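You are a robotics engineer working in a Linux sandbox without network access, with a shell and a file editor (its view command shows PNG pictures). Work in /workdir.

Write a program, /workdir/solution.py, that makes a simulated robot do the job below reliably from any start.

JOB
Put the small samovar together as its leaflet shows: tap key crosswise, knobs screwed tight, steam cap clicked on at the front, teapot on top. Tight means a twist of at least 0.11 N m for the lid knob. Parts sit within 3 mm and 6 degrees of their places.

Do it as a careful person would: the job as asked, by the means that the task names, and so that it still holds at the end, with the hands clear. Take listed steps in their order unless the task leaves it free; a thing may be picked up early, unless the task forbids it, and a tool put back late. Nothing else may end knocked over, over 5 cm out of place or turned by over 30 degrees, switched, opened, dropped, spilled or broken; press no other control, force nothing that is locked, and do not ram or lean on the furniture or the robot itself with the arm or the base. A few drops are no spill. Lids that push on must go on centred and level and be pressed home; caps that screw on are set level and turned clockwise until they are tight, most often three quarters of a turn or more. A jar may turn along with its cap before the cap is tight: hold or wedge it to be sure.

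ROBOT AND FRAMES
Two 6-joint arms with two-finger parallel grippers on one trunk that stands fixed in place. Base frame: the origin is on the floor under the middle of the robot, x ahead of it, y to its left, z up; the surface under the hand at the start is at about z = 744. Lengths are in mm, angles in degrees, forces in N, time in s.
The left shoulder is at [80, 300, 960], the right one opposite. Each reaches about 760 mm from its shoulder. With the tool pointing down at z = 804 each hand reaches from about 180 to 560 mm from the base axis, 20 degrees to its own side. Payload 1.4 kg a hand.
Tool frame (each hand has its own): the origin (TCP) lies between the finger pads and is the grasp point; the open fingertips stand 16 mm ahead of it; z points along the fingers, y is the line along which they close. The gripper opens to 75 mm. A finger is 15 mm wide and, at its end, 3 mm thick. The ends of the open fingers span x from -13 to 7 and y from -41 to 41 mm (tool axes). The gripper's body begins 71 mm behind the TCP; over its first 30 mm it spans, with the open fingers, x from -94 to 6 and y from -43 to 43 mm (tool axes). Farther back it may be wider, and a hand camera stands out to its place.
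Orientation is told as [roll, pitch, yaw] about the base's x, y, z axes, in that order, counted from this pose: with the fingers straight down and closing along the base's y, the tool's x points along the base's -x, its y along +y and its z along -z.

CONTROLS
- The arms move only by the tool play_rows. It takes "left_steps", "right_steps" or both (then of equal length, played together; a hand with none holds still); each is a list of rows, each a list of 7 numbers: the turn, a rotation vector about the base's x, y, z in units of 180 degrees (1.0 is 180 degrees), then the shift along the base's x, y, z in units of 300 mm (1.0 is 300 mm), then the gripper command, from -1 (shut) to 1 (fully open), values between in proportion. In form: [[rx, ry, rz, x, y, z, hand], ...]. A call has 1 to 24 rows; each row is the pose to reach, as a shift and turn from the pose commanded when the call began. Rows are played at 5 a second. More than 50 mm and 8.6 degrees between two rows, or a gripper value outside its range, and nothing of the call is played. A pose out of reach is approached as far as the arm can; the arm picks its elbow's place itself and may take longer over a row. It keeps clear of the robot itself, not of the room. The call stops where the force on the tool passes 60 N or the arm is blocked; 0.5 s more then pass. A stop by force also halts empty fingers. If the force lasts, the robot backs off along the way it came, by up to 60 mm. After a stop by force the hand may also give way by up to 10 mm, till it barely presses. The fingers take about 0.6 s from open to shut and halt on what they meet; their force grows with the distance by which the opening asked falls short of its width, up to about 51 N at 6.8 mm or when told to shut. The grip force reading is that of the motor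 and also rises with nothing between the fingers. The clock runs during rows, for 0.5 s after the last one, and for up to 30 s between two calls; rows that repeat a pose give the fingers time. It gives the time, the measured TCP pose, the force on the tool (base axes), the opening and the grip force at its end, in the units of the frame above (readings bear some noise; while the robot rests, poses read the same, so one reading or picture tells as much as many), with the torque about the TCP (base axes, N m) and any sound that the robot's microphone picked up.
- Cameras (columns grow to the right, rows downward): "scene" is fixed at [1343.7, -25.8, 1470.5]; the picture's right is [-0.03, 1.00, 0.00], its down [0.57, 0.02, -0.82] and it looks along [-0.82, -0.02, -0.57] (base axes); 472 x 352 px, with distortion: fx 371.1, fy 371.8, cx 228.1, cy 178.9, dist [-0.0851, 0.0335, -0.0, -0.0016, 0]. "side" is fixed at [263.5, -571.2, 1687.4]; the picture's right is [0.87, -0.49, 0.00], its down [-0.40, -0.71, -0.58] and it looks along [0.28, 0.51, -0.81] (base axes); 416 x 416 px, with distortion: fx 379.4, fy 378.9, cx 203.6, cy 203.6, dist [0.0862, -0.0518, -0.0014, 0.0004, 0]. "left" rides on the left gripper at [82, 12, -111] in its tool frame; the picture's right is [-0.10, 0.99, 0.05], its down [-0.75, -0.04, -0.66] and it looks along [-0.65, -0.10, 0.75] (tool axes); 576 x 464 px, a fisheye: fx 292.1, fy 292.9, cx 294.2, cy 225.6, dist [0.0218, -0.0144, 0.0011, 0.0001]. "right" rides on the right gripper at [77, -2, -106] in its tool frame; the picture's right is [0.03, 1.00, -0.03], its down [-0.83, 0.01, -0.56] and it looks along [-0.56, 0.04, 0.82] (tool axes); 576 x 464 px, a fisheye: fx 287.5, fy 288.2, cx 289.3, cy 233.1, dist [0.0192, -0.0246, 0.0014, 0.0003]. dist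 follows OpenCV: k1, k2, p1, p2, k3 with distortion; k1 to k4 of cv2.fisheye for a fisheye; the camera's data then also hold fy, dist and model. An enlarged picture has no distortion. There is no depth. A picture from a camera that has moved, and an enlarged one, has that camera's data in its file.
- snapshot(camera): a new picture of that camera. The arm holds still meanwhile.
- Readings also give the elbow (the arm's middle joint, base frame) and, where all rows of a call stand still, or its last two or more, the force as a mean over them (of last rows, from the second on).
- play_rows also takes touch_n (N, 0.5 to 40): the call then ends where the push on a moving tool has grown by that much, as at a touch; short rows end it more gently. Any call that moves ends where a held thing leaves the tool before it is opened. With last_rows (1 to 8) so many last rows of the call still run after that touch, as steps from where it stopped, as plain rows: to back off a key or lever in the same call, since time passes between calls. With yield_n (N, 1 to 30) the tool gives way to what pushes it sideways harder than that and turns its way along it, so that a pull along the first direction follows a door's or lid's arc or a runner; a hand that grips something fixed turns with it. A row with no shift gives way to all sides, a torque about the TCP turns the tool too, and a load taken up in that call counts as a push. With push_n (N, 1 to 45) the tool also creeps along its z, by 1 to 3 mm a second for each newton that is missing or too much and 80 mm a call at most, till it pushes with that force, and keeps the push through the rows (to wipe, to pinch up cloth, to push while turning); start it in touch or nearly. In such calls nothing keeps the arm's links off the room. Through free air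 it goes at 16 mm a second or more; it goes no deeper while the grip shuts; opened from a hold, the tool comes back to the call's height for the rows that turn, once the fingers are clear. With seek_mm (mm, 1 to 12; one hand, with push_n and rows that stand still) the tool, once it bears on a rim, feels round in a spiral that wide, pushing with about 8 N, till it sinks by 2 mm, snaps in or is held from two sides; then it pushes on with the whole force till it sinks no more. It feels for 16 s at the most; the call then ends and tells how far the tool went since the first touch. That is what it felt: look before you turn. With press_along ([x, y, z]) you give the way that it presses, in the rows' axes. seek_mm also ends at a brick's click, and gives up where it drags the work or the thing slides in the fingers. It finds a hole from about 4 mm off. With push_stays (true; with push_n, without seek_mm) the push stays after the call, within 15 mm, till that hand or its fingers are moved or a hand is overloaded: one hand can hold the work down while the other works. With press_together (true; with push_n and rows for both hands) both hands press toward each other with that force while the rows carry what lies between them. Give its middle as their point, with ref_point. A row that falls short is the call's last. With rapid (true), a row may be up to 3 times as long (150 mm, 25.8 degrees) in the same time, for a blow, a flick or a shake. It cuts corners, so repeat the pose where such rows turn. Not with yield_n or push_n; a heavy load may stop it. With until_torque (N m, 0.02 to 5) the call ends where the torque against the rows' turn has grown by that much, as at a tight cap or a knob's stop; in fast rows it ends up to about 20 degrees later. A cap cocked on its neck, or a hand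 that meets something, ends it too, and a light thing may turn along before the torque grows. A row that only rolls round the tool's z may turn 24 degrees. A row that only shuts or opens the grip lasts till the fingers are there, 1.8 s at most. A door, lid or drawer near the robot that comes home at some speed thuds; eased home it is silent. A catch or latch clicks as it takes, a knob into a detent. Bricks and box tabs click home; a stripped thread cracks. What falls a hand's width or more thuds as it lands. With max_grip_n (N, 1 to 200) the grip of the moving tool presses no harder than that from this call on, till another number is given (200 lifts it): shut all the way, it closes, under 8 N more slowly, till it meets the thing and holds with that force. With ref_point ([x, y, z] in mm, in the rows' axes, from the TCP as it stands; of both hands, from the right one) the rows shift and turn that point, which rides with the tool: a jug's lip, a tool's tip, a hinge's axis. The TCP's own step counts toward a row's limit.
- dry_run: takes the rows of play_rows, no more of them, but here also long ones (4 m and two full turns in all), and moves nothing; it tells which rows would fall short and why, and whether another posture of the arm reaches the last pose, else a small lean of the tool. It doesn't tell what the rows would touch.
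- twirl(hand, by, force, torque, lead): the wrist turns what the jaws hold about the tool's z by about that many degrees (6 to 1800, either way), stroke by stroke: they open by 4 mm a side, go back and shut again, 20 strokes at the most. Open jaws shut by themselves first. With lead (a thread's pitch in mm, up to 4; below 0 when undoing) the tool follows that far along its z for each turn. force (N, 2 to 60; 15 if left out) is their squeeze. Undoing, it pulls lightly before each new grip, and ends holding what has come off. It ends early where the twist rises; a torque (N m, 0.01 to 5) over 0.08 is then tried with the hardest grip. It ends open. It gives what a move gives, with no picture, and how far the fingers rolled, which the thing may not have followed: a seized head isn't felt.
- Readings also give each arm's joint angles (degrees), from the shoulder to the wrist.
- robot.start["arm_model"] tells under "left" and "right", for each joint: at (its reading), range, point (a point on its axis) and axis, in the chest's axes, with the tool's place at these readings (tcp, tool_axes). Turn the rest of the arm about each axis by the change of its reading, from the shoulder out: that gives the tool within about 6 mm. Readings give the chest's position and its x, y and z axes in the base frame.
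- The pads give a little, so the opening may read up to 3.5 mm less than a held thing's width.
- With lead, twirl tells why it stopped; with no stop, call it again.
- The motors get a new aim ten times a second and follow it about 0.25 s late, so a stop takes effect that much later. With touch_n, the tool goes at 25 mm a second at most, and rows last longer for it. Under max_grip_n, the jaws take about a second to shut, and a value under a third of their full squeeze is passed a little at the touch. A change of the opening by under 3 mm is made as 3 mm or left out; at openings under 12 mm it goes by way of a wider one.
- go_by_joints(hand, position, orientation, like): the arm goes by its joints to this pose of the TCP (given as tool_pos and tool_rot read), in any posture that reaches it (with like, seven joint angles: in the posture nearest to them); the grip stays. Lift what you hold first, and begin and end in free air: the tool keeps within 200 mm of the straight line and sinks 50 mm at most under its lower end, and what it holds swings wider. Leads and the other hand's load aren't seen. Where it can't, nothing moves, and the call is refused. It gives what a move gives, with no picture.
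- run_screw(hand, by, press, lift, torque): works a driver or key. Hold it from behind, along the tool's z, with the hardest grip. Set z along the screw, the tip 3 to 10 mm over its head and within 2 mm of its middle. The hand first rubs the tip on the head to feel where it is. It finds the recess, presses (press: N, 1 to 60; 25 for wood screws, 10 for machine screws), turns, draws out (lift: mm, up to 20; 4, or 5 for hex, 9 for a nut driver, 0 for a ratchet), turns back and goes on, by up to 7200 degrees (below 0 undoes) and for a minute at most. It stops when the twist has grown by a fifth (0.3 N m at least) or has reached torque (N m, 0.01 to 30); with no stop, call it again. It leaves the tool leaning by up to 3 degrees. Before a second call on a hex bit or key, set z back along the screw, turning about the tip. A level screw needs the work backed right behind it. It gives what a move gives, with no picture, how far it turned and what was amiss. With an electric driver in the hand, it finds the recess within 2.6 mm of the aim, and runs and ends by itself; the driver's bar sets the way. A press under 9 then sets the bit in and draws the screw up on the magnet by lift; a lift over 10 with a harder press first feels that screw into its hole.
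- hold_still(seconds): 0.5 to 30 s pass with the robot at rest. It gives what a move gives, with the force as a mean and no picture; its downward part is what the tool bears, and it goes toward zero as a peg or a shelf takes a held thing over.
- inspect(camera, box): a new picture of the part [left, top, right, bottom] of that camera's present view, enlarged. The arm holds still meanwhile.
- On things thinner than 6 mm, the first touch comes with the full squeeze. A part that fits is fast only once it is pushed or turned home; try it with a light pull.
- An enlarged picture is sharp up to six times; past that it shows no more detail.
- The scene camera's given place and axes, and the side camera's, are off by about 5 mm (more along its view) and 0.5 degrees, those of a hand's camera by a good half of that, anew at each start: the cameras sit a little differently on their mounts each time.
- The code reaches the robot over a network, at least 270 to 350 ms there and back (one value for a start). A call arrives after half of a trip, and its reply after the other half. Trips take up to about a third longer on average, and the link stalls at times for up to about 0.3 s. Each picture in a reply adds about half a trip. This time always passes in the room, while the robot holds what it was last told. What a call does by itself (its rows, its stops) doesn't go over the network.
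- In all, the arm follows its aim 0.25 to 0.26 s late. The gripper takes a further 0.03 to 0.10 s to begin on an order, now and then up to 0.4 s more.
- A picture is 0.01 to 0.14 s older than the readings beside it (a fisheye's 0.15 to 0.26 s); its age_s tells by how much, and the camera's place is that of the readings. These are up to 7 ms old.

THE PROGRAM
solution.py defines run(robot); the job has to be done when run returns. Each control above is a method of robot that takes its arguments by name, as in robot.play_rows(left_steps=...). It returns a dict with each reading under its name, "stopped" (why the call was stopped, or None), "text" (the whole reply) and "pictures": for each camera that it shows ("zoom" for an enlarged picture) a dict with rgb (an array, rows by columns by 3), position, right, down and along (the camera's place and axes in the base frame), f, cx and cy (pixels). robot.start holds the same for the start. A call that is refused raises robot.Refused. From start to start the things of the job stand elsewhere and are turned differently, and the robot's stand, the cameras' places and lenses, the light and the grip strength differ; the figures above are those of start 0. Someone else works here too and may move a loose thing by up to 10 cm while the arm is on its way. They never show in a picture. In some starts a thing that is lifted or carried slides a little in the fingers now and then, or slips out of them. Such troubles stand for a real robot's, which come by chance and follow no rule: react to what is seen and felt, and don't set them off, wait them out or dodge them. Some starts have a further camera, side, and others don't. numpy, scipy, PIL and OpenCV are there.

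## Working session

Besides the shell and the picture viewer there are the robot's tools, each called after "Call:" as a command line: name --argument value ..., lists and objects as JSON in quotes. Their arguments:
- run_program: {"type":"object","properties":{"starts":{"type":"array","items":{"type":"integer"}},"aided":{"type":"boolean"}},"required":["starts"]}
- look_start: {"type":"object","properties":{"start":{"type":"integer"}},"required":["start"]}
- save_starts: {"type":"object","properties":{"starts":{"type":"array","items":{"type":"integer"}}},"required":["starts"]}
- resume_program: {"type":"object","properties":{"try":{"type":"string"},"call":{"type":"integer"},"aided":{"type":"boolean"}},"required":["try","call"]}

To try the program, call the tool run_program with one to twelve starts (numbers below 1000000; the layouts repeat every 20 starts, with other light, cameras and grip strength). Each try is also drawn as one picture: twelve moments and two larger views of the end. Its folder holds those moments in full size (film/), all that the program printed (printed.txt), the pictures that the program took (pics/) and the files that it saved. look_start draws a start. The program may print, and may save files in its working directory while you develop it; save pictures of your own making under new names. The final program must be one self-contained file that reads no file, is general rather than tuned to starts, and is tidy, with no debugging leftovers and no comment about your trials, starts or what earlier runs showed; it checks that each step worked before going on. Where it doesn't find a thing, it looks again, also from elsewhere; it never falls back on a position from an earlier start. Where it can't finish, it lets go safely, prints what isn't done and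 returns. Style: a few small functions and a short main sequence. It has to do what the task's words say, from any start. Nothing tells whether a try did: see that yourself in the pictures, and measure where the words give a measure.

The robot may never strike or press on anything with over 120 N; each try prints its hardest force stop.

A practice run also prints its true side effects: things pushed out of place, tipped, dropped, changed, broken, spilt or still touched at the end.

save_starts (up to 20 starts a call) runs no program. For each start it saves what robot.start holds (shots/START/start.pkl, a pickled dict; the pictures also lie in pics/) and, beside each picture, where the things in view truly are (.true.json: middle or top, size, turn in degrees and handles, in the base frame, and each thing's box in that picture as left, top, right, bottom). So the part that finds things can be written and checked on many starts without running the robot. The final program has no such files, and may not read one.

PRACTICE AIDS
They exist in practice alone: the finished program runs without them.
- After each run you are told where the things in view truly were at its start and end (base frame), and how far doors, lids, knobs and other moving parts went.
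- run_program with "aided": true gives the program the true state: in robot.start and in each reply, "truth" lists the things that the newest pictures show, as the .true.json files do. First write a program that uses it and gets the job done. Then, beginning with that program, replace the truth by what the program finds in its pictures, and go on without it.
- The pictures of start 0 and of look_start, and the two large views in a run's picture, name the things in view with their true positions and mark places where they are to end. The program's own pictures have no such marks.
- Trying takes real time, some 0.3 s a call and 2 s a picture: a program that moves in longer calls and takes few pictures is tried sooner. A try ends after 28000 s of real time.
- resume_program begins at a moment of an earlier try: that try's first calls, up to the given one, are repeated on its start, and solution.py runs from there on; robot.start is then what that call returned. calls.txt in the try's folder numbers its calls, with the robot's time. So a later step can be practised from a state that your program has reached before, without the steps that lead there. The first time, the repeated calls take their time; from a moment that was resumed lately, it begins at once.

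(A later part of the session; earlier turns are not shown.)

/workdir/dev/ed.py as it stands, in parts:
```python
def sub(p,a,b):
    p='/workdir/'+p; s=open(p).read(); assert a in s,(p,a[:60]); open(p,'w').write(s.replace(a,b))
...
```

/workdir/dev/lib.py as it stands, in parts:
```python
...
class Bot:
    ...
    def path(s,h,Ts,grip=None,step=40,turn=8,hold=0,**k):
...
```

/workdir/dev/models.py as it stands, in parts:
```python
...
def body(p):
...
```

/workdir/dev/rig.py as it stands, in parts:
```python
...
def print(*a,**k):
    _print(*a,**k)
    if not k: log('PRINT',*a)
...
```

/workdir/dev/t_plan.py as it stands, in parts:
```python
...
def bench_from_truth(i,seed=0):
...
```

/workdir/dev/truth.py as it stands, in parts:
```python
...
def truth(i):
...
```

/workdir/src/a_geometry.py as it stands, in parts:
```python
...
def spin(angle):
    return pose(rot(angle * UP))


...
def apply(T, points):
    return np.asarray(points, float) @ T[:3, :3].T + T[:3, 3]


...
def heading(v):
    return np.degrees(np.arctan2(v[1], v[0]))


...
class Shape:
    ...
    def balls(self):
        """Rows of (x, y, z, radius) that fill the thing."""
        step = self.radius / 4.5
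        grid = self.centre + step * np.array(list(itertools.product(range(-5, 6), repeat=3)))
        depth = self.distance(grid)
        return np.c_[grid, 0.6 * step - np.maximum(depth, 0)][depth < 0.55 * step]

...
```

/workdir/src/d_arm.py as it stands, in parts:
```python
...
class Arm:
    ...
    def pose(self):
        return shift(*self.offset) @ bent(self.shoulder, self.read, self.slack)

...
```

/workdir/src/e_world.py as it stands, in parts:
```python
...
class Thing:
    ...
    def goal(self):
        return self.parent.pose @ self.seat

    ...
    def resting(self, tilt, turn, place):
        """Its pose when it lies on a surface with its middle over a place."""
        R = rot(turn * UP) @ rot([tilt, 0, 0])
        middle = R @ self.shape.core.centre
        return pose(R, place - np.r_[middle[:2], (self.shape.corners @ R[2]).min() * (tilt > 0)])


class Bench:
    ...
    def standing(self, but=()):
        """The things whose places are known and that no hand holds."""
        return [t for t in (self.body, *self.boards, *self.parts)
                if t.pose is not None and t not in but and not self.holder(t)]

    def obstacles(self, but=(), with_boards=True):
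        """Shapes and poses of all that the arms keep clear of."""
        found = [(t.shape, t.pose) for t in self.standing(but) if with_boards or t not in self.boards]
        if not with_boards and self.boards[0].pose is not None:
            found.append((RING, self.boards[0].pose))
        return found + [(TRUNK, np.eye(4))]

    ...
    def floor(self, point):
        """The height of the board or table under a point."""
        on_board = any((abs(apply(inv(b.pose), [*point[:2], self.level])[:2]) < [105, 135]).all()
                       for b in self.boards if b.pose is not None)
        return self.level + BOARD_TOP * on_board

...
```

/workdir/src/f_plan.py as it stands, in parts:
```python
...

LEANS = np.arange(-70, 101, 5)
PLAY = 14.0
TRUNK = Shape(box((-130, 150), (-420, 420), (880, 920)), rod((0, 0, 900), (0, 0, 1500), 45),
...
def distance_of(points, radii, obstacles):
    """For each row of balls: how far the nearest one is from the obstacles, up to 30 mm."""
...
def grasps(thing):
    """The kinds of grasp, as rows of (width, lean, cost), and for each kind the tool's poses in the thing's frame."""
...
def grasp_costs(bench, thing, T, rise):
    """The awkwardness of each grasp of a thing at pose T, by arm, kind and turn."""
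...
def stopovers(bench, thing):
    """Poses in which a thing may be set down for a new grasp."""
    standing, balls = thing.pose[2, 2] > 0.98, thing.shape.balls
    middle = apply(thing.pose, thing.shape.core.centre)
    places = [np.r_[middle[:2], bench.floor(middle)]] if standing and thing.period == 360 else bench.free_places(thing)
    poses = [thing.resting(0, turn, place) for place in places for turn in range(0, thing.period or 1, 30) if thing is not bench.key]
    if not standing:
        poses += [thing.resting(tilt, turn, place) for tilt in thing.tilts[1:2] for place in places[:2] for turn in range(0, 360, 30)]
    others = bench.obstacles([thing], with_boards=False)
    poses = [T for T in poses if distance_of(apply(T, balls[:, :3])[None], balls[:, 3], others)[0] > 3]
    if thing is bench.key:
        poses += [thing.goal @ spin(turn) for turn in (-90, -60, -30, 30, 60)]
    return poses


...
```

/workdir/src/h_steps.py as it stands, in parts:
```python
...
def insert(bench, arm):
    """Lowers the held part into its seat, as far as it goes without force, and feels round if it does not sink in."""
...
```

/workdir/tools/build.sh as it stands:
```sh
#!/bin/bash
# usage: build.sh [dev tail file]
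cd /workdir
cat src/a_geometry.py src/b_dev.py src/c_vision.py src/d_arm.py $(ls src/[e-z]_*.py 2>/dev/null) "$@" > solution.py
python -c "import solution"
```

```bash
cd /workdir; cat dev/rig.py dev/r1.py dev/r2.py dev/t_lying.py dev/t_plan.py dev/cp.py dev/ed.py; cat tools/steps.py tools/track.py
```

```text
# ================================================================ development rig
import os, pickle, time, traceback
from proxy import Proxy
np.set_printoptions(precision=1, suppress=True, linewidth=200)
cv2.setNumThreads(1)
TN={'samovar':'small samovar','lid board':'samovar lid board','lid':'small samovar lid','crown':'samovar crown','teapot':'spotted teapot','teapot lid':'spotted teapot lid','lid knob 1':'lid knob','lid knob 2':'lid knob'}
class Rig: pass
RIG=Rig(); RIG.last=None; RIG.depth=0
def log(*a):
    with open('trace.txt','a') as f: print('%3d'%RIG.robot.n,'  '*RIG.depth,*a,file=f)
def fmt(v): return '['+' '.join('%.1f'%x for x in v)+']'
def true_of(thing,T):
    L=[t for t in (RIG.robot.truth or []) if t['name']==TN.get(thing.name,thing.name)]
    c=apply(T,thing.shape.centre)
    return min(L,key=lambda t:norm(t['centre']-c)) if L else None
def err(thing,T):
    t=true_of(thing,T)
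    if t is None: return ''
    return 'err%s yaw%.0f tilt%.0f/%.0f'%(fmt(apply(T,thing.shape.centre)-t['centre']),wrap(heading(T[:,0])-t['yaw'],thing.period) if thing.period else 0,angle_between(T[:3,2],UP),t['tilt'])
def wrapped(name,after):
    f=globals()[name]
    def g(*a,**k):
        RIG.depth+=1
        try: r=f(*a,**k)
        finally: RIG.depth-=1
        after(r,*a,**k); return r
    globals()[name]=g
def save_fit(tag,name,fit):
    if RIG.last is None: return
    pics,shape,T=RIG.last; os.makedirs('fits',exist_ok=True)
    im=np.hstack([cv2.resize(M.draw(p,[(shape,T)],size=480),(480,480)) for p in pics]).copy()
    cv2.putText(im,'%d %s %s %.2f'%(RIG.robot.n,tag,name,fit.match),(4,16),0,.55,(255,255,0),2)
    cv2.imwrite('fits/%03d_%s_%s.jpg'%(RIG.robot.n,tag,name.replace(' ','')),im[...,::-1])
def _refine(r,pics,shape,*a,**k): RIG.last=([copy.copy(p) for p in pics],shape,r.pose)
wrapped('refine',_refine)
def _see(r,bench,arm,thing,*a,**k):
    log('see',arm.hand[0],thing.name,'%.2f/%d'%(r.match,r.points),'off',fmt(arm.offset),'slack',fmt(arm.slack[2:]),err(thing,thing.pose)); save_fit('see',thing.name,r)
    RIG.robot.note(dict(call='see',n=RIG.robot.n,thing=thing.name,hand=arm.hand,match=r.match,rel=inv(RIG.last[0][0].pose)@RIG.last[2],tool=arm.pose,read=arm.read,mount=arm.mount,pose=thing.pose))
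wrapped('see',_see)
def _held(r,bench,arm,*a,**k):
    t=arm.held; T=arm.pose@arm.hold; h=arm.hold
    log('held',t.name,'%.2f/%d'%(r.match,r.points),'hold',fmt(apply(h,t.shape.centre)),'axis',fmt(100*h[:3,2]),'to goal',fmt(np.r_[apply(inv(t.goal),T[:3,3]),rotvec(swing(UP,T[:3,2]))[:2],wrap(heading(T[:,0])-heading(t.goal[:,0]),t.period) if t.period else 0])); save_fit('held',t.name,r)
    RIG.robot.note(dict(call='held',n=RIG.robot.n,thing=t.name,hand=arm.hand,match=r.match,rel=inv(RIG.last[0][0].pose)@RIG.last[2],tool=arm.pose,read=arm.read,mount=arm.mount,pose=T))
wrapped('see_held',_held)
wrapped('find',lambda r,b,t,*a,**k:log('find',t.name,'%.2f'%r.match,err(t,r.pose)))
wrapped('find_samovar',lambda r,b:log('samovar',err(b.body,b.body.pose),'level %.1f'%b.level))
wrapped('find_board',lambda r,b,t,s:log(t.name,err(t,t.pose)))
wrapped('plan',lambda m,b,t:log('plan',t.name,m.arm.hand,'lean',m.lean,'w',m.width,'cost %.1f'%m.cost,'stopover'*(m.stopover is not None)))
_play=Arm.play
def play(s,aims,**o):
    steps=[gap(s.aim,T) for T in aims]
    try: r=_play(s,aims,**o)
    except Trouble as e: log('TROUBLE',e,s.reply['stopped']); raise
    R=s.reply; h=s.hand
    extra=[l for l in R['text'].split('\n') if l and not l.startswith(('time_s','left','right','chest'))]
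    if RIG.quiet and not extra: return r
    log('play',h[0],len(steps),fmt(steps[-1]),o or '','g%.0f'%s.grip,'-> open %.1f'%s.opening,'F',fmt(R[h+'_force']),'Mz %.2f'%R[h+'_moment'][2],*extra); return r
Arm.play=play
RIG.quiet=0
def quiet(name):
    f=getattr(Arm,name)
    def g(s,T,*a,**k):
        RIG.quiet+=1; n=RIG.robot.n
        try: r=f(s,T,*a,**k)
        finally: RIG.quiet-=1
        log(name,s.hand[0],'x%d'%(RIG.robot.n-n),'left',fmt(gap(s.pose,T)),'sag',fmt(s.sag[:3]),'' if r is True else r if r is False else '%.1f'%r); return r
    setattr(Arm,name,g)
quiet('settle'); quiet('lower')
_creep=Arm.creep
def creep(s,*path,push=None):
    if push is None: return _creep(s,*path)
    RIG.quiet+=push is not None
    try: _creep(s,*path,push=push)
    finally: RIG.quiet-=push is not None
    if push is not None: log('push',fmt(gap(path[-1],s.pose)[[0,1,2,5]]),'F',fmt(s.reply[s.hand+'_force']),'Mz',s.reply[s.hand+'_moment'][2],truths(TN.get(s.held.name,s.held.name) if s.held else 'steam cap','small samovar lid','small samovar',near=s.pose[:3,3]))
Arm.creep=creep
ARM_KEYS='sag aim width offset slack doubt mount told_mount hold grip knows_errors finger_match'.split()
def state(b):
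    return dict(n=RIG.robot.n,level=b.level,sounds=list(b.sounds),things={t.name:{k:getattr(t,k) for k in('pose','seated','sure','done','turned','last_near','tight')} for t in(b.body,*b.boards,*b.parts)},
           arms=[{**{k:getattr(a,k) for k in ARM_KEYS},'read':a.read,'opening':a.opening,'held':a.held and a.held.name} for a in b.arms])
def restore(b,d):
    b.level=d['level']; b.sounds[:]=d.get('sounds',[]); N={t.name:t for t in(b.body,*b.boards,*b.parts)}
    for n,v in d['things'].items(): N[n].__dict__.update(v)
    for a,v in zip(b.arms,d['arms']): a.__dict__.update(v); a.held=N.get(v['held'])
    return N
def checkpoint(b,tag,**extra):
    pickle.dump(dict(state(b),start=RIG.start,extra=extra),open('cp_%03d.pkl'%RIG.robot.n,'wb')); log('=== checkpoint',tag)
def cased(name):
    f=globals()[name]
    def g(b,arm,*a,**k):
        s=state(b); r=f(b,arm,*a,**k)
        RIG.robot.note(dict(call='case',fn=name,hand=arm.hand,args=[x.name if isinstance(x,Thing) else x for x in a],kw=k,before=s,after=state(b),match=r.match)); return r
    globals()[name]=g
cased('see'); cased('see_held')
def begin(robot,resume=None):
    RIG.robot=robot=Proxy(robot); RIG.start={'pictures':robot.start['pictures']} if not resume else None
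    if not resume: return Bench(robot),None
    d=pickle.load(open(resume,'rb')); RIG.start=d['start']; robot.n=d['n']
    now=robot.hold_still(seconds=0.5); robot.start={**now,**d['start']}
    Arm.find_fingers=lambda s:None
    b=Bench(robot); restore(b,d)
    return b,d['extra']
def truths(*names,near=np.zeros(3)):
    L=[min(c,key=lambda t:norm(t['centre']-near)) for n in names for c in [[t for t in RIG.robot.truth or [] if t['name']==n]] if c]
    return ' | '.join('%d %d %d y%d t%d'%(*t['centre'],t['yaw'],t['tilt']) for t in L)

def _mis(r,b,arm,t,*a,**k):
    log('MISFIT',t.name,fmt(r),'true',truths(TN.get(t.name,t.name),near=t.centre),'/',truths(TN.get(t.parent.name,t.parent.name)),'/',truths('small samovar'))
wrapped('misfit',_mis)
for _n in('plan_turn','plan_press','plan_strokes'): wrapped(_n,lambda m,b,t,_n=_n:log(_n,t.name,m.arm.hand,'lean',m.lean,'cost %.1f'%m.cost,getattr(m,'sweep','')))
wrapped('find_nearby',lambda r,b,a,t,*x:(log('nearby',t.name,r,r and err(t,t.pose)),save_fit('near',t.name,Fit(None,r))))
wrapped('screw_tight',lambda r,b,t:log('TIGHT',t.name,t.turned))
wrapped('withdraw',lambda r,b,a:log('withdrawn',a.hand))
wrapped('survey',lambda r,b:checkpoint(b,'survey'))
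wrapped('seat',lambda r,b,t:checkpoint(b,t.name+' seated'))
wrapped('persist',lambda r,b,t:(checkpoint(b,t.name+' done'),log('time',RIG.robot.st['time_s'],'real %d'%(time.time()-RIG.t0),'cpu %d'%time.process_time())))
RIG.t0=time.time()
_print=print
def print(*a,**k):
    _print(*a,**k)
    if not k: log('PRINT',*a)
_install=install
def install(b,t):
    if t.failures>RIG.patience: t.failures=99; raise Trouble('enough')
    _install(b,t)
RIG.patience=3
def trial(robot,names=None,resume=None):
    b,_=begin(robot,resume)
    try:
        if not resume:
            for a in b.arms: make_way(a)
            survey(b)
        for t in b.parts:
            if not names or t.name in names: persist(b,t)
    except (Trouble,robot.Refused) as e: print('Giving up',e)
    except Exception: log(traceback.format_exc()); raise
    finish(b)
def run(robot): trial(robot)
def run(robot):
    b,_=begin(robot,'/workdir/runs/023_start4/cp_112.pkl'); cap=b.cap
    m=approach(b,cap,plan_press); a=m.arm
    take_hold(a,cap,cap.pose@m.grasp,m.width); T=a.pose
    def show(*t): log('PROBE',*t,fmt(gap(T,a.pose)),a.opening,fmt(a.reply['right_force']),a.heard,truths('steam cap'))
    RIG.quiet=1
    for f in range(6,52,3):
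        a.play(a.rows([T],4,steadying(b,cap,f))); show('press',f)
        if 'snap' in a.heard: break
    p=a.look(cap.centre,22); cv2.imwrite('p_a.jpg',p.rgb[...,::-1])
    T=a.pose
    for f in range(f-6,-1,-6):
        a.play(a.rows([T],4,steadying(b,cap,f))); show('ease',f)
    release(b,a); show('end')
from t_plan import *
import collections
names=sys.argv[2].split(','); N=int(sys.argv[3]); J=float(sys.argv[4]); C=collections.Counter(); t0=time.time()
for i in range(int(sys.argv[1]),20,2):
    b=bench_from_truth(i); rng=np.random.default_rng(i)
    for th in b.parts:
        if th.pose is None: continue
        if th.name in names:
            c=th.centre
            for _ in range(N):
                for _ in range(50):
                    p=c+rng.uniform(-J,J,3); p[2]=b.floor(p); turn=rng.uniform(0,360); tilt=rng.choice(th.tilts[1:]); T=th.resting(tilt,turn,p)
                    if p[0]>200 and S.distance_of(S.apply(T,th.shape.corners)[None],np.zeros(len(th.shape.corners)),b.obstacles([th],False))[0]>0.5: break
                th.pose=T; o=''
                for k in range(4):
                    try: m=S.plan(b,th)
                    except S.Trouble as e: o+='FAIL'; break
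                    o+=f"{m.arm.hand[0]}{m.lean:.0f}w{m.width:.0f}/{m.cost:.0f}"+('>' if m.stopover is not None else '')
                    if m.stopover is None: break
                    th.pose=m.stopover
                C[th.name,'FAIL' if 'FAIL' in o else o.count('>')]+=1
                if 'FAIL' in o or o.count('>')>1: print(i,th.name,p.round(),tilt,'axis %.0f'%S.heading(T[:,2]),o,flush=True)
        th.pose=th.goal; th.seated=True
print(sorted(C.items(),key=str),'%.0fs'%(time.time()-t0))
import os; os.environ['OPENBLAS_NUM_THREADS']='1'
import sys; sys.path.insert(0,'/workdir/dev'); sys.path.insert(0,'/workdir')
import solution as S, numpy as np, time, glob, pickle
from truth import truth
from t_find import Fake, TN
S.Arm.find_fingers=lambda s:None
def bench_from_truth(i,seed=0):
    b=S.Bench(Fake(i)); rng=np.random.default_rng(seed+i); T={}
    for j in range(i%20,60,20):
        for k,v in truth(j).items():
            if len(v)>len(T.get(k,[])): T[k]=v
    T.update({k:v for k,v in truth(i).items() if len(v)>=len(T[k])})
    b.level=T['small samovar'][0]['foot_top_z'][0]
    for th in [b.body,*b.boards,*b.parts]:
        if TN.get(th.name,th.name) not in T: continue
        L=T[TN.get(th.name,th.name)]; t=L[-1 if th is b.knobs[1] else 0]; c=np.array(t['centre'],float)
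        if t['tilt']<5:
            R=S.rot(t['yaw']*S.UP); p=c-R@(th.shape.centre*[1,1,0]); p[2]=b.level+(t['foot_top_z'][0]-b.level>5)*9
        else:
            R=S.rot(rng.uniform(0,360)*S.UP)@S.rot([t['tilt'],0,0]); p=c-R@th.shape.centre
            p[2]+=b.floor(c)-(th.shape.corners@R[2]+p[2]).min()
        th.pose=S.pose(R,p)
    return b
if __name__=='__main__':
  for i in range(int(sys.argv[1]),20,2):
    b=bench_from_truth(i); t0=time.time(); o=''
    for th in b.parts:
        if th.pose is None: continue
        o+=th.name[-5:].strip()+':'
        for k in range(3):
            try: m=S.plan(b,th)
            except S.Trouble as e: o+='FAIL'; break
            o+=f"{m.arm.hand[0]}{m.lean:.0f}/{m.cost:.0f}"+('>' if m.stopover is not None else '')
            if m.stopover is None: break
            th.pose=m.stopover
        o+=' '; th.pose=th.goal; th.seated=True
    print(i,o,'%.0fs'%(time.time()-t0),flush=True)
import sys; sys.path.insert(0,'/workdir/dev')
from replay import *
def bench_at(run,n):
    d='/workdir/runs/'+run.replace('_','_start'); R=Fake(); R.snaps={}; st=None
    for e in entries(d+'/log.pks'):
        if e['call']=='snapshot': R.snaps[e['cam']]=e['pic']; R.start={**e['st'],'pictures':{}}
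        if e['call']=='case' and e['after']['n']<=n: st=e['after']
        if e.get('n',0)>n: break
    if os.path.exists(d+'/cp_%03d.pkl'%n): st=pickle.load(open(d+'/cp_%03d.pkl'%n,'rb'))
    RIG.robot=R; b=Bench(R); restore(b,st); return b
def sub(p,a,b):
    p='/workdir/'+p; s=open(p).read(); assert a in s,(p,a[:60]); open(p,'w').write(s.replace(a,b))
def between(p,a,b,new):
    p='/workdir/'+p; s=open(p).read(); i=s.index(a); j=s.index(b,i+1) if b else len(s); open(p,'w').write(s[:i]+new+s[j:])
import sys; sys.path.insert(0,'/workdir/dev')
import pickle,numpy as np
from scipy.spatial.transform import Rotation as Ro
fmt=lambda v:'['+' '.join('%.1f'%x for x in v)+']'
run,h,a,b=sys.argv[1:5]; names=sys.argv[5:]; P0=None
f=open(f'/workdir/runs/{run.replace("_","_start")}/log.pks','rb')
while 1:
    try: e=pickle.load(f)
    except EOFError: break
    if e['call']=='play_rows' and int(a)<=e['n']<=int(b) and h+'_steps' in e['args']:
        st=e['st']; P=np.array(st[h+'_tool_pos']); R=Ro.from_euler('xyz',st[h+'_tool_rot'],degrees=True)
        if P0 is None: P0,R0=P,R
        r=np.array(e['args'][h+'_steps'])
        print(e['n'],len(r),'at',fmt(np.r_[P-P0,(R*R0.inv()).as_rotvec(degrees=True)]),'o',st[h+'_opening'],'F',fmt(st[h+'_force']),*['| %d %d %d y%d t%d'%(*t['centre'],t['yaw'],t['tilt']) for n in names for t in e['truth'] or [] if t['name']==n])
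import sys,pickle,numpy as np
run=sys.argv[1]; names=sys.argv[3:]; thr=float(sys.argv[2]); last={}
f=open(f'/workdir/runs/{run.replace("_","_start")}/log.pks','rb')
while 1:
    try: e=pickle.load(f)
    except EOFError: break
    for t in e.get('truth') or []:
        if t['name'] in names:
            v=np.r_[t['centre'],t['yaw']]
            if t['name'] not in last or abs(v-last[t['name']]).max()>thr: print(e['n'],'t%d'%e['st']['time_s'],t['name'],v.astype(int),t['tilt']); last[t['name']]=v
```

```bash
cd /workdir/dev; cat truth.py; python - <<'E'
from truth import truth
import collections
C=collections.defaultdict(list)
for i in range(60):
    for k,v in truth(i).items():
        for t in v:
            C[k,int(round(t.get('tilt',0)/10)*10)].append(i)
for k in sorted(C): print(k,len(C[k]),C[k] if k[1] else '')
E
```

```text
import json,os
def truth(i):
    T={}
    for c in ['scene','side','left','right']:
        try: t=json.load(open(f'/workdir/shots/{i}/pics/000_{c}.true.json'))['things']
        except: continue
        for x in t: T[(x['name'],tuple(x['centre']))]=x
    o={}
    for x in T.values(): o.setdefault(x['name'],[]).append(x)
    return o
if __name__=='__main__':
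  ids=sorted((int(x) for x in os.listdir('/workdir/shots')),key=lambda i:(i%20,i))
  for i in ids:
    T=truth(i)
    def f(n): return ' '.join('(%d,%d %d%s)'%(*x['centre'][:2],x['yaw'],' T%d'%x['tilt'] if x['tilt'] else '') for x in T.get(n,[]))
    print(i,'S'+f('small samovar'),'key'+f('tap key'),'lid'+f('small samovar lid'),'kn'+f('lid knob'),'cap'+f('steam cap'),'cr'+f('samovar crown'),'pot'+f('spotted teapot'),'pl'+f('spotted teapot lid'), '' if os.path.exists(f'/workdir/shots/{i}/pics/000_side.png') else 'NOSIDE')
('lid knob', 0) 69 
('lid knob', 90) 51 [0, 0, 1, 1, 3, 4, 4, 6, 7, 8, 9, 10, 10, 12, 13, 13, 19, 20, 20, 21, 21, 23, 24, 24, 26, 27, 28, 29, 30, 30, 32, 33, 33, 39, 40, 40, 41, 41, 43, 44, 44, 46, 47, 48, 49, 50, 50, 52, 53, 53, 59]
('orange t-shirt', 0) 34 
('samovar crown', 0) 60 
('samovar leaflet', 0) 22 
('samovar lid board', 0) 56 
('small samovar', 0) 60 
('small samovar lid', 0) 60 
('spotted teapot', 0) 60 
('spotted teapot lid', 0) 60 
('steam cap', 0) 60 
('tap key', 0) 57 
('tap key', 100) 1 [21]
('tap key', 120) 2 [1, 41]
('teapot board', 0) 60 
```

```bash
cd /workdir; tools/build.sh; cd dev; cat > t_key.py <<'E'
from t_plan import *
np.set_printoptions(precision=0,suppress=True,linewidth=220)
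i=int(sys.argv[1]); b=bench_from_truth(i); th=b.key
kinds,poses=S.grasps(th); m=(kinds[:,0]==33)
def show(tag,c):
    c=c[:,m].min(2).reshape(2,2,-1).min(1)
    for a in (0,1):
        if c[a].min()<99: print('%-14s'%tag,'lr'[a],' '.join('%2d'%x if x<99 else ' .' for x in c[a]))
print(' '*16,' '.join('%2d'%(abs(x)%100) for x in S.LEANS)); print(th.centre,b.body.pose[:3,3],S.heading(b.body.pose[:,0]))
for turn in range(-90,90,30): show('seat %d'%turn,S.grasp_costs(b,th,th.goal@S.spin(turn),45))
c=th.centre; c[2]=b.floor(c)
for turn in range(0,360,30):
    th.pose=th.resting(100,turn,c); show('lie %d'%S.heading(th.pose[:,2]),S.grasp_costs(b,th,th.pose,30))
E
python t_key.py 1; python t_key.py 4
```

```text
                 70 65 60 55 50 45 40 35 30 25 20 15 10  5  0  5 10 15 20 25 30 35 40 45 50 55 60 65 70 75 80 85 90 95  0
[393. 162. 756.] [448.  32. 739.] 84.0
seat -90       l  2  2  2  3  5  6  8  .  .  .  .  .  .  .  .  .  .  .  .  .  .  .  .  .  .  .  7  4  3  2  2  .  .  .  .
seat -90       r  .  .  .  .  .  .  .  .  .  .  .  .  .  .  .  .  .  .  .  .  .  .  .  7  7  6  5  3  2  1  1  .  .  .  .
seat -30       l  .  .  .  .  .  .  .  .  .  .  .  .  .  .  .  .  .  .  . 12  .  .  .  .  .  .  .  .  .  .  .  .  .  .  .
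                 70 65 60 55 50 45 40 35 30 25 20 15 10  5  0  5 10 15 20 25 30 35 40 45 50 55 60 65 70 75 80 85 90 95  0
[315.  17. 771.] [ 443. -237.  733.] -101.0
seat -90       l  .  .  .  .  .  .  .  .  .  .  .  .  .  .  .  .  .  .  .  .  .  .  8  6  6  6  5  3  2  1  1  .  .  .  .
seat -90       r  2  2  2  2  4  5  6  8  7  8  9  .  .  .  .  .  .  .  .  .  .  9  7  6  7  6  5  4  .  .  .  .  .  .  .
seat -60       l  .  .  .  .  .  .  .  .  .  .  .  .  .  .  .  .  .  .  .  .  5  1  0  0  0  0  0  0  0  0  0  .  .  .  .
seat -60       r  .  .  2  2  1  1  1  1  1  1  1  1  1  1  4  6  .  .  8  6  4  2  2  .  .  .  .  .  .  .  .  .  .  .  .
seat -30       l  .  .  .  .  .  .  .  .  .  .  .  .  .  .  .  .  .  .  .  .  .  0  0  0  0  0  0  0  0  0 27  .  .  .  .
seat -30       r 35 23 12  1  1  1  1  1  1  1  2  2  2  4  .  .  .  4  2  0  0  0  0  0  0  0  0  0  0  .  .  .  .  .  .
seat 0         l  .  .  .  .  .  .  .  .  .  .  .  .  .  .  .  .  .  .  .  .  .  .  . 18 28 38 44 44 31  .  .  .  .  .  .
seat 0         r  .  .  .  .  .  .  .  .  .  .  .  .  .  .  .  .  3  0  0  0  0  0  5 16 28 38 45 46  .  .  .  .  .  .  .
seat 30        r  .  .  .  .  .  .  .  .  .  .  .  .  .  .  .  .  .  4  1  0  0  0  1  8 17 25  .  .  .  .  .  .  .  .  .
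seat 60        r  .  .  .  .  .  .  .  .  .  .  .  .  .  .  .  .  .  .  8  5  3  1  0  0  0  0  0  1  1  .  .  .  .  .  .
lie -90        l  .  .  .  .  .  .  .  .  .  .  .  .  .  .  .  .  .  .  .  .  .  .  .  .  .  .  .  .  .  .  4  2  1  1  0
lie -90        r  3  3  3  .  .  .  .  .  .  .  .  .  .  .  .  .  .  .  .  .  .  .  .  .  .  .  .  .  .  .  .  .  .  .  .
lie -60        l  .  .  .  .  .  .  .  .  .  .  .  .  .  .  .  .  .  .  .  .  .  .  .  .  .  .  .  .  .  .  .  3  1  0  0
lie -60        r  3  3  4  .  .  .  .  .  .  .  .  .  .  .  .  .  .  .  .  .  .  .  .  .  .  .  .  5  3  3  3  3  2  2  2
lie -30        l  .  .  .  .  .  .  .  .  .  .  .  .  .  .  .  .  .  .  .  .  .  .  .  .  .  .  .  .  .  .  .  3  1  0  0
lie -30        r  5  .  .  .  .  .  .  .  .  .  .  .  .  .  .  .  .  .  .  .  .  .  .  .  .  .  .  .  .  7  2  2  2  1  1
lie 0          l  .  .  .  .  .  .  .  .  .  .  .  .  .  .  .  .  .  .  .  .  .  .  .  .  .  .  .  .  .  .  3  1  1  1  1
lie 0          r  .  .  .  .  .  .  .  .  .  .  .  .  .  .  .  .  .  .  .  .  .  .  .  .  .  .  .  .  .  .  .  2  1  1  1
lie 29         l  .  .  .  .  .  .  .  .  .  .  .  .  .  .  .  .  .  .  .  .  .  .  .  .  .  .  .  .  7  7  7  6  6  6  5
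lie 29         r  .  .  .  .  .  .  .  .  .  .  .  .  .  .  .  .  .  .  .  .  .  .  .  .  .  .  .  .  .  .  .  .  7  5  5
lie 90         l  4  4  5  .  .  .  .  .  .  .  .  .  .  .  .  .  .  .  .  .  .  .  .  .  .  .  .  .  .  .  .  .  .  .  .
lie 90         r  .  .  .  .  .  .  .  .  .  .  .  .  .  .  .  .  .  .  .  .  .  .  .  .  .  .  .  .  .  .  .  .  1  1  0
lie 120        l  4  4  4  .  .  .  .  .  .  .  .  .  .  .  .  .  .  .  .  .  .  .  .  .  .  .  .  .  .  .  .  .  .  .  .
lie 120        r  .  .  .  .  .  .  .  .  .  .  .  .  .  .  .  .  .  .  .  .  .  .  .  .  .  .  .  .  .  .  7  3  1  1  1
lie 180        l  . 91 48  .  .  .  .  .  .  .  .  .  .  .  .  .  .  .  .  .  .  .  .  .  .  .  .  .  .  .  .  .  .  .  .
lie 180        r  . 91 48  .  .  .  .  .  .  .  .  .  .  .  .  .  .  .  .  .  .  .  .  .  .  .  .  .  .  .  .  .  .  .  .
lie -149       l 50 75 27  .  .  .  .  .  .  .  .  .  .  .  .  .  .  .  .  .  .  .  .  .  .  .  .  . 45  7  3  2  2  2  2
lie -149       r 50 75 27  .  .  .  .  .  .  .  .  .  .  .  .  .  .  .  .  .  .  .  .  .  .  .  .  .  .  .  .  .  .  .  .
lie -120       l  .  .  .  .  .  .  .  .  .  .  .  .  .  .  .  .  .  .  .  .  .  .  .  .  .  .  .  4  3  2  2  2  1  1  1
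lie -120       r  2  3  3  .  .  .  .  .  .  .  .  .  .  .  .  .  .  .  .  .  .  .  .  .  .  .  .  .  .  .  .  .  .  .  .
```

```bash
cd /workdir; ls -d runs/*_start1 runs/*_start21 2>/dev/null; ls runs/*_start1; du -sh runs; df -h . | tail -1; python - <<'E'
import sys; sys.path.insert(0,'dev')
from truth import truth
for i in (1,21,41):
    T=truth(i); print(T['tap key'],T['samovar lid board'])
E
```

```text
runs/007_start1
runs/010_start1
runs/007_start1:
calls.txt
film.png
log.pkl
printed.txt
solution.py

runs/010_start1:
calls.txt
film.png
log.pks
printed.txt
solution.py
1.9G	runs
/dev/vda        252G  3.6G   78G   5% /
[{'name': 'tap key', 'centre': [393.0, 162.0, 756.0], 'size': [32.0, 19.0, 58.0], 'yaw': 33.0, 'tilt': 121, 'foot_top_z': [732.0, 780.0], 'box': [608, 152, 641, 178]}] [{'name': 'samovar lid board', 'centre': [405.0, 286.0, 754.0], 'size': [210.0, 270.0, 30.0], 'yaw': -69.0, 'tilt': 0, 'foot_top_z': [739.0, 769.0], 'box': [613, 101, 641, 175]}]
[{'name': 'tap key', 'centre': [413.0, 144.0, 747.0], 'size': [32.0, 19.0, 58.0], 'yaw': -26.0, 'tilt': 101, 'foot_top_z': [732.0, 763.0], 'box': [590, 213, 605, 226]}] [{'name': 'samovar lid board', 'centre': [405.0, 286.0, 754.0], 'size': [210.0, 270.0, 30.0], 'yaw': -69.0, 'tilt': 0, 'foot_top_z': [739.0, 769.0], 'box': [603, 185, 623, 236]}]
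[{'name': 'tap key', 'centre': [396.0, 169.0, 755.0], 'size': [32.0, 19.0, 58.0], 'yaw': 21.0, 'tilt': 117, 'foot_top_z': [731.0, 778.0], 'box': [569, 192, 601, 210]}] [{'name': 'samovar lid board', 'centre': [405.0, 286.0, 754.0], 'size': [210.0, 270.0, 30.0], 'yaw': -69.0, 'tilt': 0, 'foot_top_z': [739.0, 769.0], 'box': [570, 126, 627, 232]}]
```

```bash
cd /workdir; ls runs | tr '\n' ' '; echo; grep -l -i "slip" runs/*/trace.txt runs/*/printed.txt 2>/dev/null; for r in 013_start7 018_start3 023_start9; do echo == $r; grep -n -i -B7 -m1 "slip\|left the\|TROUBLE" runs/$r/trace.txt | cut -c1-200; done
```

```text
003_start5 004_start5 005_start0 006_start0 007_start1 007_start13 007_start7 010_start0 010_start1 010_start12 010_start14 010_start17 010_start18 010_start2 010_start3 010_start4 010_start6 010_start8 010_start9 011_start7 012_start7 013_start14 013_start7 014_start14 015_start14 016_start14 017_start14 018_start14 018_start3 018_start8 019_start3 020_start14 020_start3 020_start8 021_start14 021_start3 021_start8 022_start3 023_start0 023_start12 023_start15 023_start4 023_start7 023_start9 024_start4 025_start4 026_start4 027_start4 028_start0 028_start12 028_start15 028_start4 028_start7 028_start8 
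runs/023_start9/trace.txt
runs/023_start9/printed.txt
== 013_start7
22- 24  see l tap key 0.49/502 off [1.4 -8.3 0.8] slack [-1.1 -0.1 2.1] err[8.8 -4.0 -2.9] yaw0 tilt0/0
23- 24  plan tap key left lean 25.0 w 6.0 cost 0.4 
24- 25  play l 3 [9.9 7.5 -49.2 0.9 0.2 1.0]  g20 -> open 20.2 F [-1.6 -0.4 2.6] Mz 0.07
25- 26  see l tap key 0.45/534 off [2.7 -7.3 -1.0] slack [-1.2 0.1 2.0] err[8.8 -4.0 -2.9] yaw0 tilt0/0
26- 26  settle l x0 left [-2.4 -1.1 -0.6 0.5 0.3 -0.2] F [-1.6 -0.4 2.6] 
27- 28  settle l x2 left [-0.8 -0.0 -1.0 -0.0 0.0 0.2] F [-1.2 -1.7 3.0] 
28- 29  play l 1 [0.0 0.0 0.0 0.0 0.0 0.0] {'max_grip_n': 30.0} g0 -> open 5.4 F [0.1 -0.3 1.8] Mz -0.03
29: 30  play l 4 [0.0 0.0 30.0 0.0 0.0 0.0]  g0 -> open 0.0 F [0.6 0.2 -1.7] Mz -0.01 stopped in row 4 (left hand): the held thing left the tool; the commanded pose is now the measured one
== 018_start3
75-111  see l samovar 0.38/288 off [-12.7 -4.4 3.4] slack [-0.1 -0.8 -2.2 -1.5] err[-4.3 -2.3 10.0] yaw0 tilt0/0
76-111  === checkpoint lid held
77-112  play l 1 [0.0 0.0 0.0 0.0 0.0 0.0]  g63 -> open 63.3 F [-2.8 1.4 -1.1] Mz 0.02
78-113  play l 4 [-3.9 5.0 29.3 -0.0 -0.0 0.1]  g63 -> open 63.3 F [-0.2 -0.7 -1.3] Mz 0.04
79-113  === checkpoint lid
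80-113  plan lid knob 1 left lean 20.0 w 22.6 cost 0.0 
81-114  play l 1 [0.0 0.0 0.0 0.0 0.0 0.0]  g37 -> open 37.8 F [2.1 -1.8 0.3] Mz 0.00
82:115  TROUBLE the left arm was stopped (stopped in row 9 (left hand): the held thing left the tool; the commanded pose is now the measured one) stopped in row 9 (left hand): the held thing left the 
== 023_start9
155-168      settle r x1 left [0.2 0.4 -0.0 -0.1 -0.2 -0.1] sag [0.0 0.0 0.0] 
156-169      see r crown 0.71/523 off [0.6 -5.4 -2.3] slack [0.2 2.3 -0.1 -2.3] err[-9.4 -7.6 -1.3] yaw0 tilt0/0
157-170      play r 15 [1.9 -0.3 -0.7 0.0 -0.0 0.4]  g75 -> open 74.6 F [1.0 0.0 0.1] Mz 0.03
158-171      settle r x1 left [0.4 0.0 0.5 -0.1 -0.2 0.1] sag [0.0 0.0 0.0] 
159-172      play r 1 [0.0 0.0 0.0 0.0 0.0 0.0] {'max_grip_n': 30.0} g0 -> open 70.8 F [1.4 -0.3 0.6] Mz -0.01
160-173      play r 5 [0.8 -0.2 33.0 0.1 -0.2 -0.1]  g0 -> open 70.8 F [-0.4 0.8 -2.2] Mz -0.03
161-174      held crown 0.69/528 hold [5.3 0.0 24.0] axis [-41.8 0.2 -90.9] to goal [-239.3 -48.0 -140.0 -0.0 0.6 0.0]
162:175      TROUBLE it has slipped out of the fingers stopped in row 5 (right hand): the held thing left the tool; the commanded pose is now the measured one
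```

```bash
cd /workdir; sed -n 60,84p runs/018_start3/trace.txt | cut -c1-180; echo; python tools/steps.py 023_9 right 172 177 'samovar crown'; for r in runs/02[38]_*; do echo $r; cat $r/printed.txt | cut -c1-150 | head -8; done
```

```text
 80  see l lid 0.62/439 off [-8.1 -8.4 3.5] slack [-0.1 -0.9 -2.1 -1.4] err[-4.8 -0.0 5.3] yaw-0 tilt0/0
 81  settle l x1 left [-0.7 -0.1 -1.1 0.1 0.5 0.2] F [-0.2 -0.2 1.6] 
 83  settle l x2 left [-0.2 -0.9 0.4 0.0 -0.1 -0.1] F [1.3 -0.9 2.5] 
 84  play l 1 [0.0 0.0 0.0 0.0 0.0 0.0] {'max_grip_n': 30.0} g0 -> open 47.9 F [-3.1 0.7 -0.6] Mz -0.02
 85  play l 4 [0.9 -1.3 30.7 0.1 -0.3 0.1]  g0 -> open 47.9 F [0.5 0.7 -3.6] Mz -0.01
 86  held lid 0.65/408 hold [2.3 -0.1 16.6] axis [-42.0 0.1 -90.7] to goal [-269.9 -53.3 -114.6 0.2 1.5 136.3]
 87  play l 21 [45.8 -259.5 190.6 -3.1 -3.5 -136.8]  g0 -> open 47.2 F [3.0 -0.4 -1.3] Mz -0.01
 88  held lid 0.63/404 hold [2.7 -0.0 19.9] axis [-41.2 0.0 -91.1] to goal [-1.1 -3.4 67.4 0.4 1.8 -0.1]
 90  see l samovar 0.44/282 off [-12.6 -3.5 3.3] slack [-0.1 -0.8 -2.2 -1.4] err[-4.3 -2.1 10.0] yaw0 tilt0/0
 92  settle l x2 left [-0.3 -0.1 -1.4 0.1 0.2 0.1] F [1.5 -1.0 -0.5] 
 93  held lid 0.64/404 hold [2.7 -0.1 19.9] axis [-41.2 0.1 -91.1] to goal [-0.1 0.4 64.9 -0.3 -0.2 -0.0]
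 95  see l samovar 0.41/285 off [-12.0 -4.0 3.1] slack [-0.1 -0.7 -2.3 -1.6] err[-4.2 -2.2 9.9] yaw0 tilt0/0
108  lower l x13 left [0.6 -0.6 -1.5 0.3 0.3 0.1] F [3.8 -0.6 2.0] 1.5
109  play l 1 [-3.2 3.4 -3.3 0.9 1.4 0.1]  g0 -> open 47.2 F [-3.4 1.5 -3.0] Mz -0.02
110  held lid 0.31/343 hold [3.7 -0.0 19.8] axis [-39.2 0.0 -92.0] to goal [-1.2 -1.5 0.8 -1.3 -1.2 -0.6]
111  see l samovar 0.38/288 off [-12.7 -4.4 3.4] slack [-0.1 -0.8 -2.2 -1.5] err[-4.3 -2.3 10.0] yaw0 tilt0/0
111  === checkpoint lid held
112  play l 1 [0.0 0.0 0.0 0.0 0.0 0.0]  g63 -> open 63.3 F [-2.8 1.4 -1.1] Mz 0.02
113  play l 4 [-3.9 5.0 29.3 -0.0 -0.0 0.1]  g63 -> open 63.3 F [-0.2 -0.7 -1.3] Mz 0.04
113  === checkpoint lid
113  plan lid knob 1 left lean 20.0 w 22.6 cost 0.0 
114  play l 1 [0.0 0.0 0.0 0.0 0.0 0.0]  g37 -> open 37.8 F [2.1 -1.8 0.3] Mz 0.00
115  TROUBLE the left arm was stopped (stopped in row 9 (left hand): the held thing left the tool; the commanded pose is now the measured one) stopped in row 9 (left hand): the hel

172 1 at [0.0 0.0 0.0 0.0 0.0 0.0] o 70.8 F [1.4 -0.3 0.6] | 404 -325 758 y-111 t0
173 5 at [-1.7 0.3 28.3 0.0 0.7 0.1] o 70.8 F [-0.4 0.8 -2.2] | 401 -325 787 y-111 t1
175 10 at [-26.4 84.9 140.6 -0.6 3.8 16.1] o 27.2 F [-0.6 -1.3 0.2] | 356 -386 768 y114 t68
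176 3 at [-29.0 82.7 145.7 -0.6 3.2 15.9] o 0.6 F [1.3 0.4 0.2] | 357 -386 768 y114 t68
177 24 at [-73.2 72.6 180.5 -0.4 3.7 16.0] o 0.6 F [-0.4 -1.0 -0.6] | 357 -386 768 y114 t68
runs/023_start0
crown: it is not to be seen from close by
teapot: it is not to be seen over its seat
teapot: it is not to be seen over its seat
teapot: enough
Giving up enough
Not done: tap key, lid knob 1, lid knob 2, teapot, teapot lid
runs/023_start12
lid: it does not sit straight
lid: the fingers have met something
lid: enough
Giving up enough
Not done: tap key, lid, lid knob 1, lid knob 2, steam cap, crown, teapot, teapot lid
runs/023_start15
lid: it does not sit straight
lid: it does not sit straight
lid: enough
Giving up enough
Not done: tap key, lid, lid knob 1, lid knob 2, steam cap, crown, teapot, teapot lid
runs/023_start4
teapot lid: the teapot is not where it was
Not done: tap key, lid knob 1, lid knob 2
runs/023_start7
steam cap: the right arm was stopped (stopped in row 11 (right hand): the force on the tool passed its limit at 134 N (the readings are from after the
steam cap: it is not to be seen on its seat
steam cap: enough
Giving up enough
Not done: tap key, lid knob 1, lid knob 2, steam cap, crown, teapot, teapot lid
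runs/023_start9
crown: it has slipped out of the fingers
crown: it is nowhere to be seen
crown: enough
Giving up enough
Not done: tap key, lid knob 1, lid knob 2, crown, teapot, teapot lid
runs/028_start0
lid knob 2: the fingers have met something
lid knob 2: the fingers have met something
lid knob 2: the fingers have met something
lid knob 2: the fingers have met something
lid knob 2: enough
Giving up enough
Not done: lid knob 2, steam cap, crown, teapot, teapot lid
runs/028_start12
lid knob 1: the fingers have met something
lid knob 1: the fingers have met something
lid knob 1: the fingers have met something
lid knob 1: the fingers have met something
lid knob 1: enough
Giving up enough
Not done: lid knob 1, lid knob 2, steam cap, crown, teapot, teapot lid
runs/028_start15
tap key: it is not to be seen over its seat
teapot: the lid is not where it was
The samovar is put together.
runs/028_start4
lid knob 1: it does not lie still
lid knob 1: the fingers have met something
lid knob 1: the fingers have met something
lid knob 1: the fingers have met something
lid knob 1: enough
Giving up enough
Not done: lid knob 1, lid knob 2, steam cap, crown, teapot, teapot lid
runs/028_start7
teapot: the lid is not where it was
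The samovar is put together.
runs/028_start8
lid knob 1: no grasp is in reach
lid knob 1: no grasp is in reach
lid knob 1: no grasp is in reach
lid knob 1: no grasp is in reach
lid knob 1: enough
Giving up enough
Not done: lid knob 1, lid knob 2, steam cap, crown, teapot, teapot lid
```

```bash
cd /workdir; grep -h " time " runs/028_start7/trace.txt; for r in runs/010_* runs/028_* runs/023_*; do echo $r $(stat -c '%y' $r/solution.py | cut -c12-19) $(stat -c '%w' $r/log.pks | cut -c12-19) $(stat -c '%y' $r/log.pks | cut -c12-19); done; free -m; nproc
```

```text
 59  time 140.6 real 198 cpu 21
100  time 254.7 real 369 cpu 25
259  time 751.2 real 1368 cpu 32
452  time 1332.1 real 2375 cpu 45
512  time 1462.5 real 2535 cpu 51
553  time 1574.7 real 2659 cpu 54
648  time 1802.6 real 2950 cpu 69
683  time 1892.6 real 3072 cpu 72
runs/010_start0 05:30:20 07:07:06 05:30:36
runs/010_start1 05:30:45 07:07:06 05:31:01
runs/010_start12 05:30:45 07:07:06 05:31:00
runs/010_start14 05:30:45 07:07:06 05:31:01
runs/010_start17 05:30:39 07:07:06 05:30:54
runs/010_start18 05:29:58 07:07:06 05:30:15
runs/010_start2 05:29:57 07:07:06 05:30:15
runs/010_start3 05:29:58 07:07:06 05:30:15
runs/010_start4 05:30:20 07:07:06 05:30:36
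runs/010_start6 05:29:58 07:07:06 05:30:15
runs/010_start8 05:30:23 07:07:06 05:30:40
runs/010_start9 05:30:24 07:07:06 05:30:42
runs/028_start0 09:51:47 09:51:47 10:44:03
runs/028_start12 09:51:48 09:51:49 10:04:08
runs/028_start15 09:52:23 09:52:24 10:55:59
runs/028_start4 09:52:14 09:52:15 10:01:56
runs/028_start7 09:51:52 09:51:52 10:43:12
runs/028_start8 09:51:53 09:51:54 10:02:04
runs/023_start0 09:00:58 09:00:58 09:16:06
runs/023_start12 09:00:57 09:00:58 09:10:34
runs/023_start15 09:00:57 09:00:59 09:11:53
runs/023_start4 09:00:57 09:00:58 09:13:38
runs/023_start7 09:01:19 09:01:20 09:09:51
runs/023_start9 09:01:19 09:01:20 09:12:23
               total        used        free      shared  buff/cache   available
Mem:            3984         356        3434          13         422        3628
Swap:              0           0           0
2
```

```bash
cd /workdir/dev; python - <<'E'
from ed import *
sub('src/f_plan.py',"LEANS = np.arange(-70, 101, 5)\n","LEANS = np.r_[-130:-70:10, -70:80:5, 80:131:10]\n")
E
cd ..; tools/build.sh; cd dev; (python t_lying.py 0 "tap key" 3 40 > /tmp/a.txt & python t_lying.py 1 "tap key" 3 40 > /tmp/b.txt; wait; cat /tmp/a.txt /tmp/b.txt)
```

```text
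0 tap key [497. 189. 744.] 100 axis -27 FAIL
0 tap key [497. 229. 753.] 100 axis 62 FAIL
4 tap key [350.  18. 742.] 100 axis -61 l100w33/18>l65w33/8>r30w6/1
4 tap key [345.  21. 742.] 100 axis 82 FAIL
6 tap key [270. 121. 739.] 100 axis 45 FAIL
6 tap key [281. 104. 739.] 100 axis -144 l100w33/20>l75w33/10>r20w6/1
14 tap key [270.  89. 745.] 100 axis -179 r100w33/22>l75w33/9>r30w6/0
16 tap key [480. 145. 756.] 100 axis 10 l110w33/39>l-60w33/21>l45w33/1
18 tap key [313. 121. 755.] 100 axis 118 FAIL
18 tap key [273.  86. 755.] 100 axis 175 FAIL
18 tap key [308. 147. 755.] 100 axis -81 FAIL
[(('tap key', 'FAIL'), 7), (('tap key', 0), 6), (('tap key', 1), 13), (('tap key', 2), 4)] 18s
1 tap key [394. 198. 748.] 100 axis -108 FAIL
1 tap key [378. 156. 739.] 100 axis 57 FAIL
1 tap key [397. 124. 739.] 100 axis 104 FAIL
3 tap key [309. 226. 738.] 100 axis 120 FAIL
5 tap key [388.  54. 737.] 100 axis -74 FAIL
7 tap key [364. 198. 752.] 100 axis -94 l100w33/26>l75w33/14>r15w6/3
7 tap key [301. 148. 743.] 100 axis -74 l120w33/24>l70w33/11>r30w6/0
9 tap key [287.  91. 739.] 100 axis -67 l120w33/29>l75w33/15>r5w6/7
9 tap key [359.  63. 730.] 100 axis 128 FAIL
13 tap key [301. 244. 743.] 100 axis 89 FAIL
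13 tap key [337. 244. 743.] 100 axis 108 FAIL
17 tap key [329.  80. 746.] 100 axis 43 FAIL
17 tap key [278.  98. 755.] 100 axis 130 l-90w33/29>l70w33/8>r30w6/1
17 tap key [320.  68. 746.] 100 axis 127 FAIL
19 tap key [367. 103. 744.] 100 axis -68 FAIL
19 tap key [358.  86. 744.] 100 axis 104 FAIL
19 tap key [358. 102. 744.] 100 axis 67 FAIL
[(('tap key', 'FAIL'), 13), (('tap key', 0), 4), (('tap key', 1), 9), (('tap key', 2), 4)] 18s
```

```bash
cd /workdir/dev; python - <<'E'
from ed import *
sub('dev/t_lying.py',"b.obstacles([th],False))[0]>0.5: break","b.obstacles([th]))[0]>-0.3: break")
sub('dev/t_lying.py',"o+='FAIL'; break","o+='FAIL '+why(b,th); break")
sub('dev/t_lying.py',"names=sys.argv","""def why(b,th):
    c=S.grasp_costs(b,th,th.pose,30); o='take %.0f'%c.min()
    if c.min()>12:
        for t in b.standing([th]):
            P=t.pose; t.pose=None; d=S.grasp_costs(b,th,th.pose,30).min(); t.pose=P
            if d<c.min()-3: o+=' w/o %s %.0f'%(t.name,d)
    return o
names=sys.argv""")
E
(python t_lying.py 0 "tap key" 3 40 > /tmp/a.txt & python t_lying.py 1 "tap key" 3 40 > /tmp/b.txt; wait; cat /tmp/a.txt /tmp/b.txt | grep FAIL)
```

```text
0 tap key [497. 229. 753.] 100 axis 62 FAIL take inf w/o lid board 1
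0 tap key [489. 226. 753.] 100 axis -167 FAIL take inf w/o lid board 0
4 tap key [345.  21. 742.] 100 axis 82 FAIL take inf w/o lid board 0
10 tap key [370. 268. 747.] 100 axis -0 FAIL take inf
18 tap key [313. 121. 755.] 100 axis 118 FAIL take inf w/o lid board 0
18 tap key [273.  86. 755.] 100 axis 175 FAIL take inf w/o lid board 0
18 tap key [308. 147. 755.] 100 axis -81 FAIL take inf w/o lid board 0
[(('tap key', 'FAIL'), 7), (('tap key', 0), 5), (('tap key', 1), 13), (('tap key', 2), 5)] 19s
1 tap key [397. 124. 739.] 100 axis 104 FAIL take 52 w/o samovar 0 w/o lid board 5
1 tap key [379. 185. 748.] 100 axis 73 FAIL take 5
1 tap key [413. 144. 739.] 100 axis -97 FAIL take 5
3 tap key [325. 259. 747.] 100 axis 15 FAIL take inf w/o lid board 0
5 tap key [424.  58. 746.] 100 axis 27 FAIL take inf w/o lid board 1
9 tap key [336.  82. 739.] 100 axis -85 FAIL take 6
[(('tap key', 'FAIL'), 6), (('tap key', 0), 5), (('tap key', 1), 14), (('tap key', 2), 5)] 19s
```

```bash
cd /workdir/dev; python - <<'E'
from ed import *
sub('src/f_plan.py',"range(0, thing.period or 1, 30) if thing is not bench.key]","range(0, thing.period or 1, 30)]")
sub('src/f_plan.py',"""    poses = [T for T in poses if distance_of(apply(T, balls[:, :3])[None], balls[:, 3], others)[0] > 3]
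    if thing is bench.key:
        poses += [thing.goal @ spin(turn) for turn in (-90, -60, -30, 30, 60)]
    return poses
""","""    return [T for T in poses if distance_of(apply(T, balls[:, :3])[None], balls[:, 3], others)[0] > 3]
""")
E
cd ..; tools/build.sh; cd dev
(python t_lying.py 0 "tap key" 3 40 > /tmp/a.txt & python t_lying.py 1 "tap key" 3 40 > /tmp/b.txt; wait; cat /tmp/a.txt /tmp/b.txt | grep -v "take inf")
```

```text
4 tap key [350.  18. 742.] 100 axis -61 FAIL take 1
4 tap key [353.  51. 742.] 100 axis 129 FAIL take 2
6 tap key [281. 104. 739.] 100 axis -144 FAIL take 0
6 tap key [228. 172. 748.] 100 axis -167 FAIL take 6
6 tap key [231. 111. 739.] 100 axis 66 FAIL take 0
14 tap key [310.  89. 745.] 100 axis -136 FAIL take 1
14 tap key [270.  89. 745.] 100 axis -179 FAIL take 2
14 tap key [335. 148. 745.] 100 axis 34 FAIL take 1
16 tap key [480. 145. 756.] 100 axis 10 FAIL take 1
[(('tap key', 'FAIL'), 16), (('tap key', 0), 5), (('tap key', 1), 9)] 43s
1 tap key [397. 124. 739.] 100 axis 104 FAIL take 52 w/o samovar 0 w/o lid board 5
1 tap key [379. 185. 748.] 100 axis 73 FAIL take 5
1 tap key [413. 144. 739.] 100 axis -97 FAIL take 5
7 tap key [348. 172. 752.] 100 axis 10 FAIL take 3
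7 tap key [364. 198. 752.] 100 axis -94 FAIL take 2
7 tap key [334. 176. 752.] 100 axis -1 FAIL take 4
9 tap key [355.  79. 739.] 100 axis -170 FAIL take 1
9 tap key [287.  91. 739.] 100 axis -67 FAIL take 2
9 tap key [336.  82. 739.] 100 axis -85 FAIL take 6
13 tap key [267. 270. 752.] 100 axis 57 FAIL take 1
13 tap key [319. 261. 752.] 100 axis -105 FAIL take 4
13 tap key [270. 283. 752.] 100 axis 178 FAIL take 2
17 tap key [278.  98. 755.] 100 axis 130 FAIL take 5
17 tap key [274. 104. 755.] 100 axis 73 FAIL take 1
17 tap key [328. 100. 755.] 100 axis 97 FAIL take 2
[(('tap key', 'FAIL'), 17), (('tap key', 0), 5), (('tap key', 1), 8)] 42s
```

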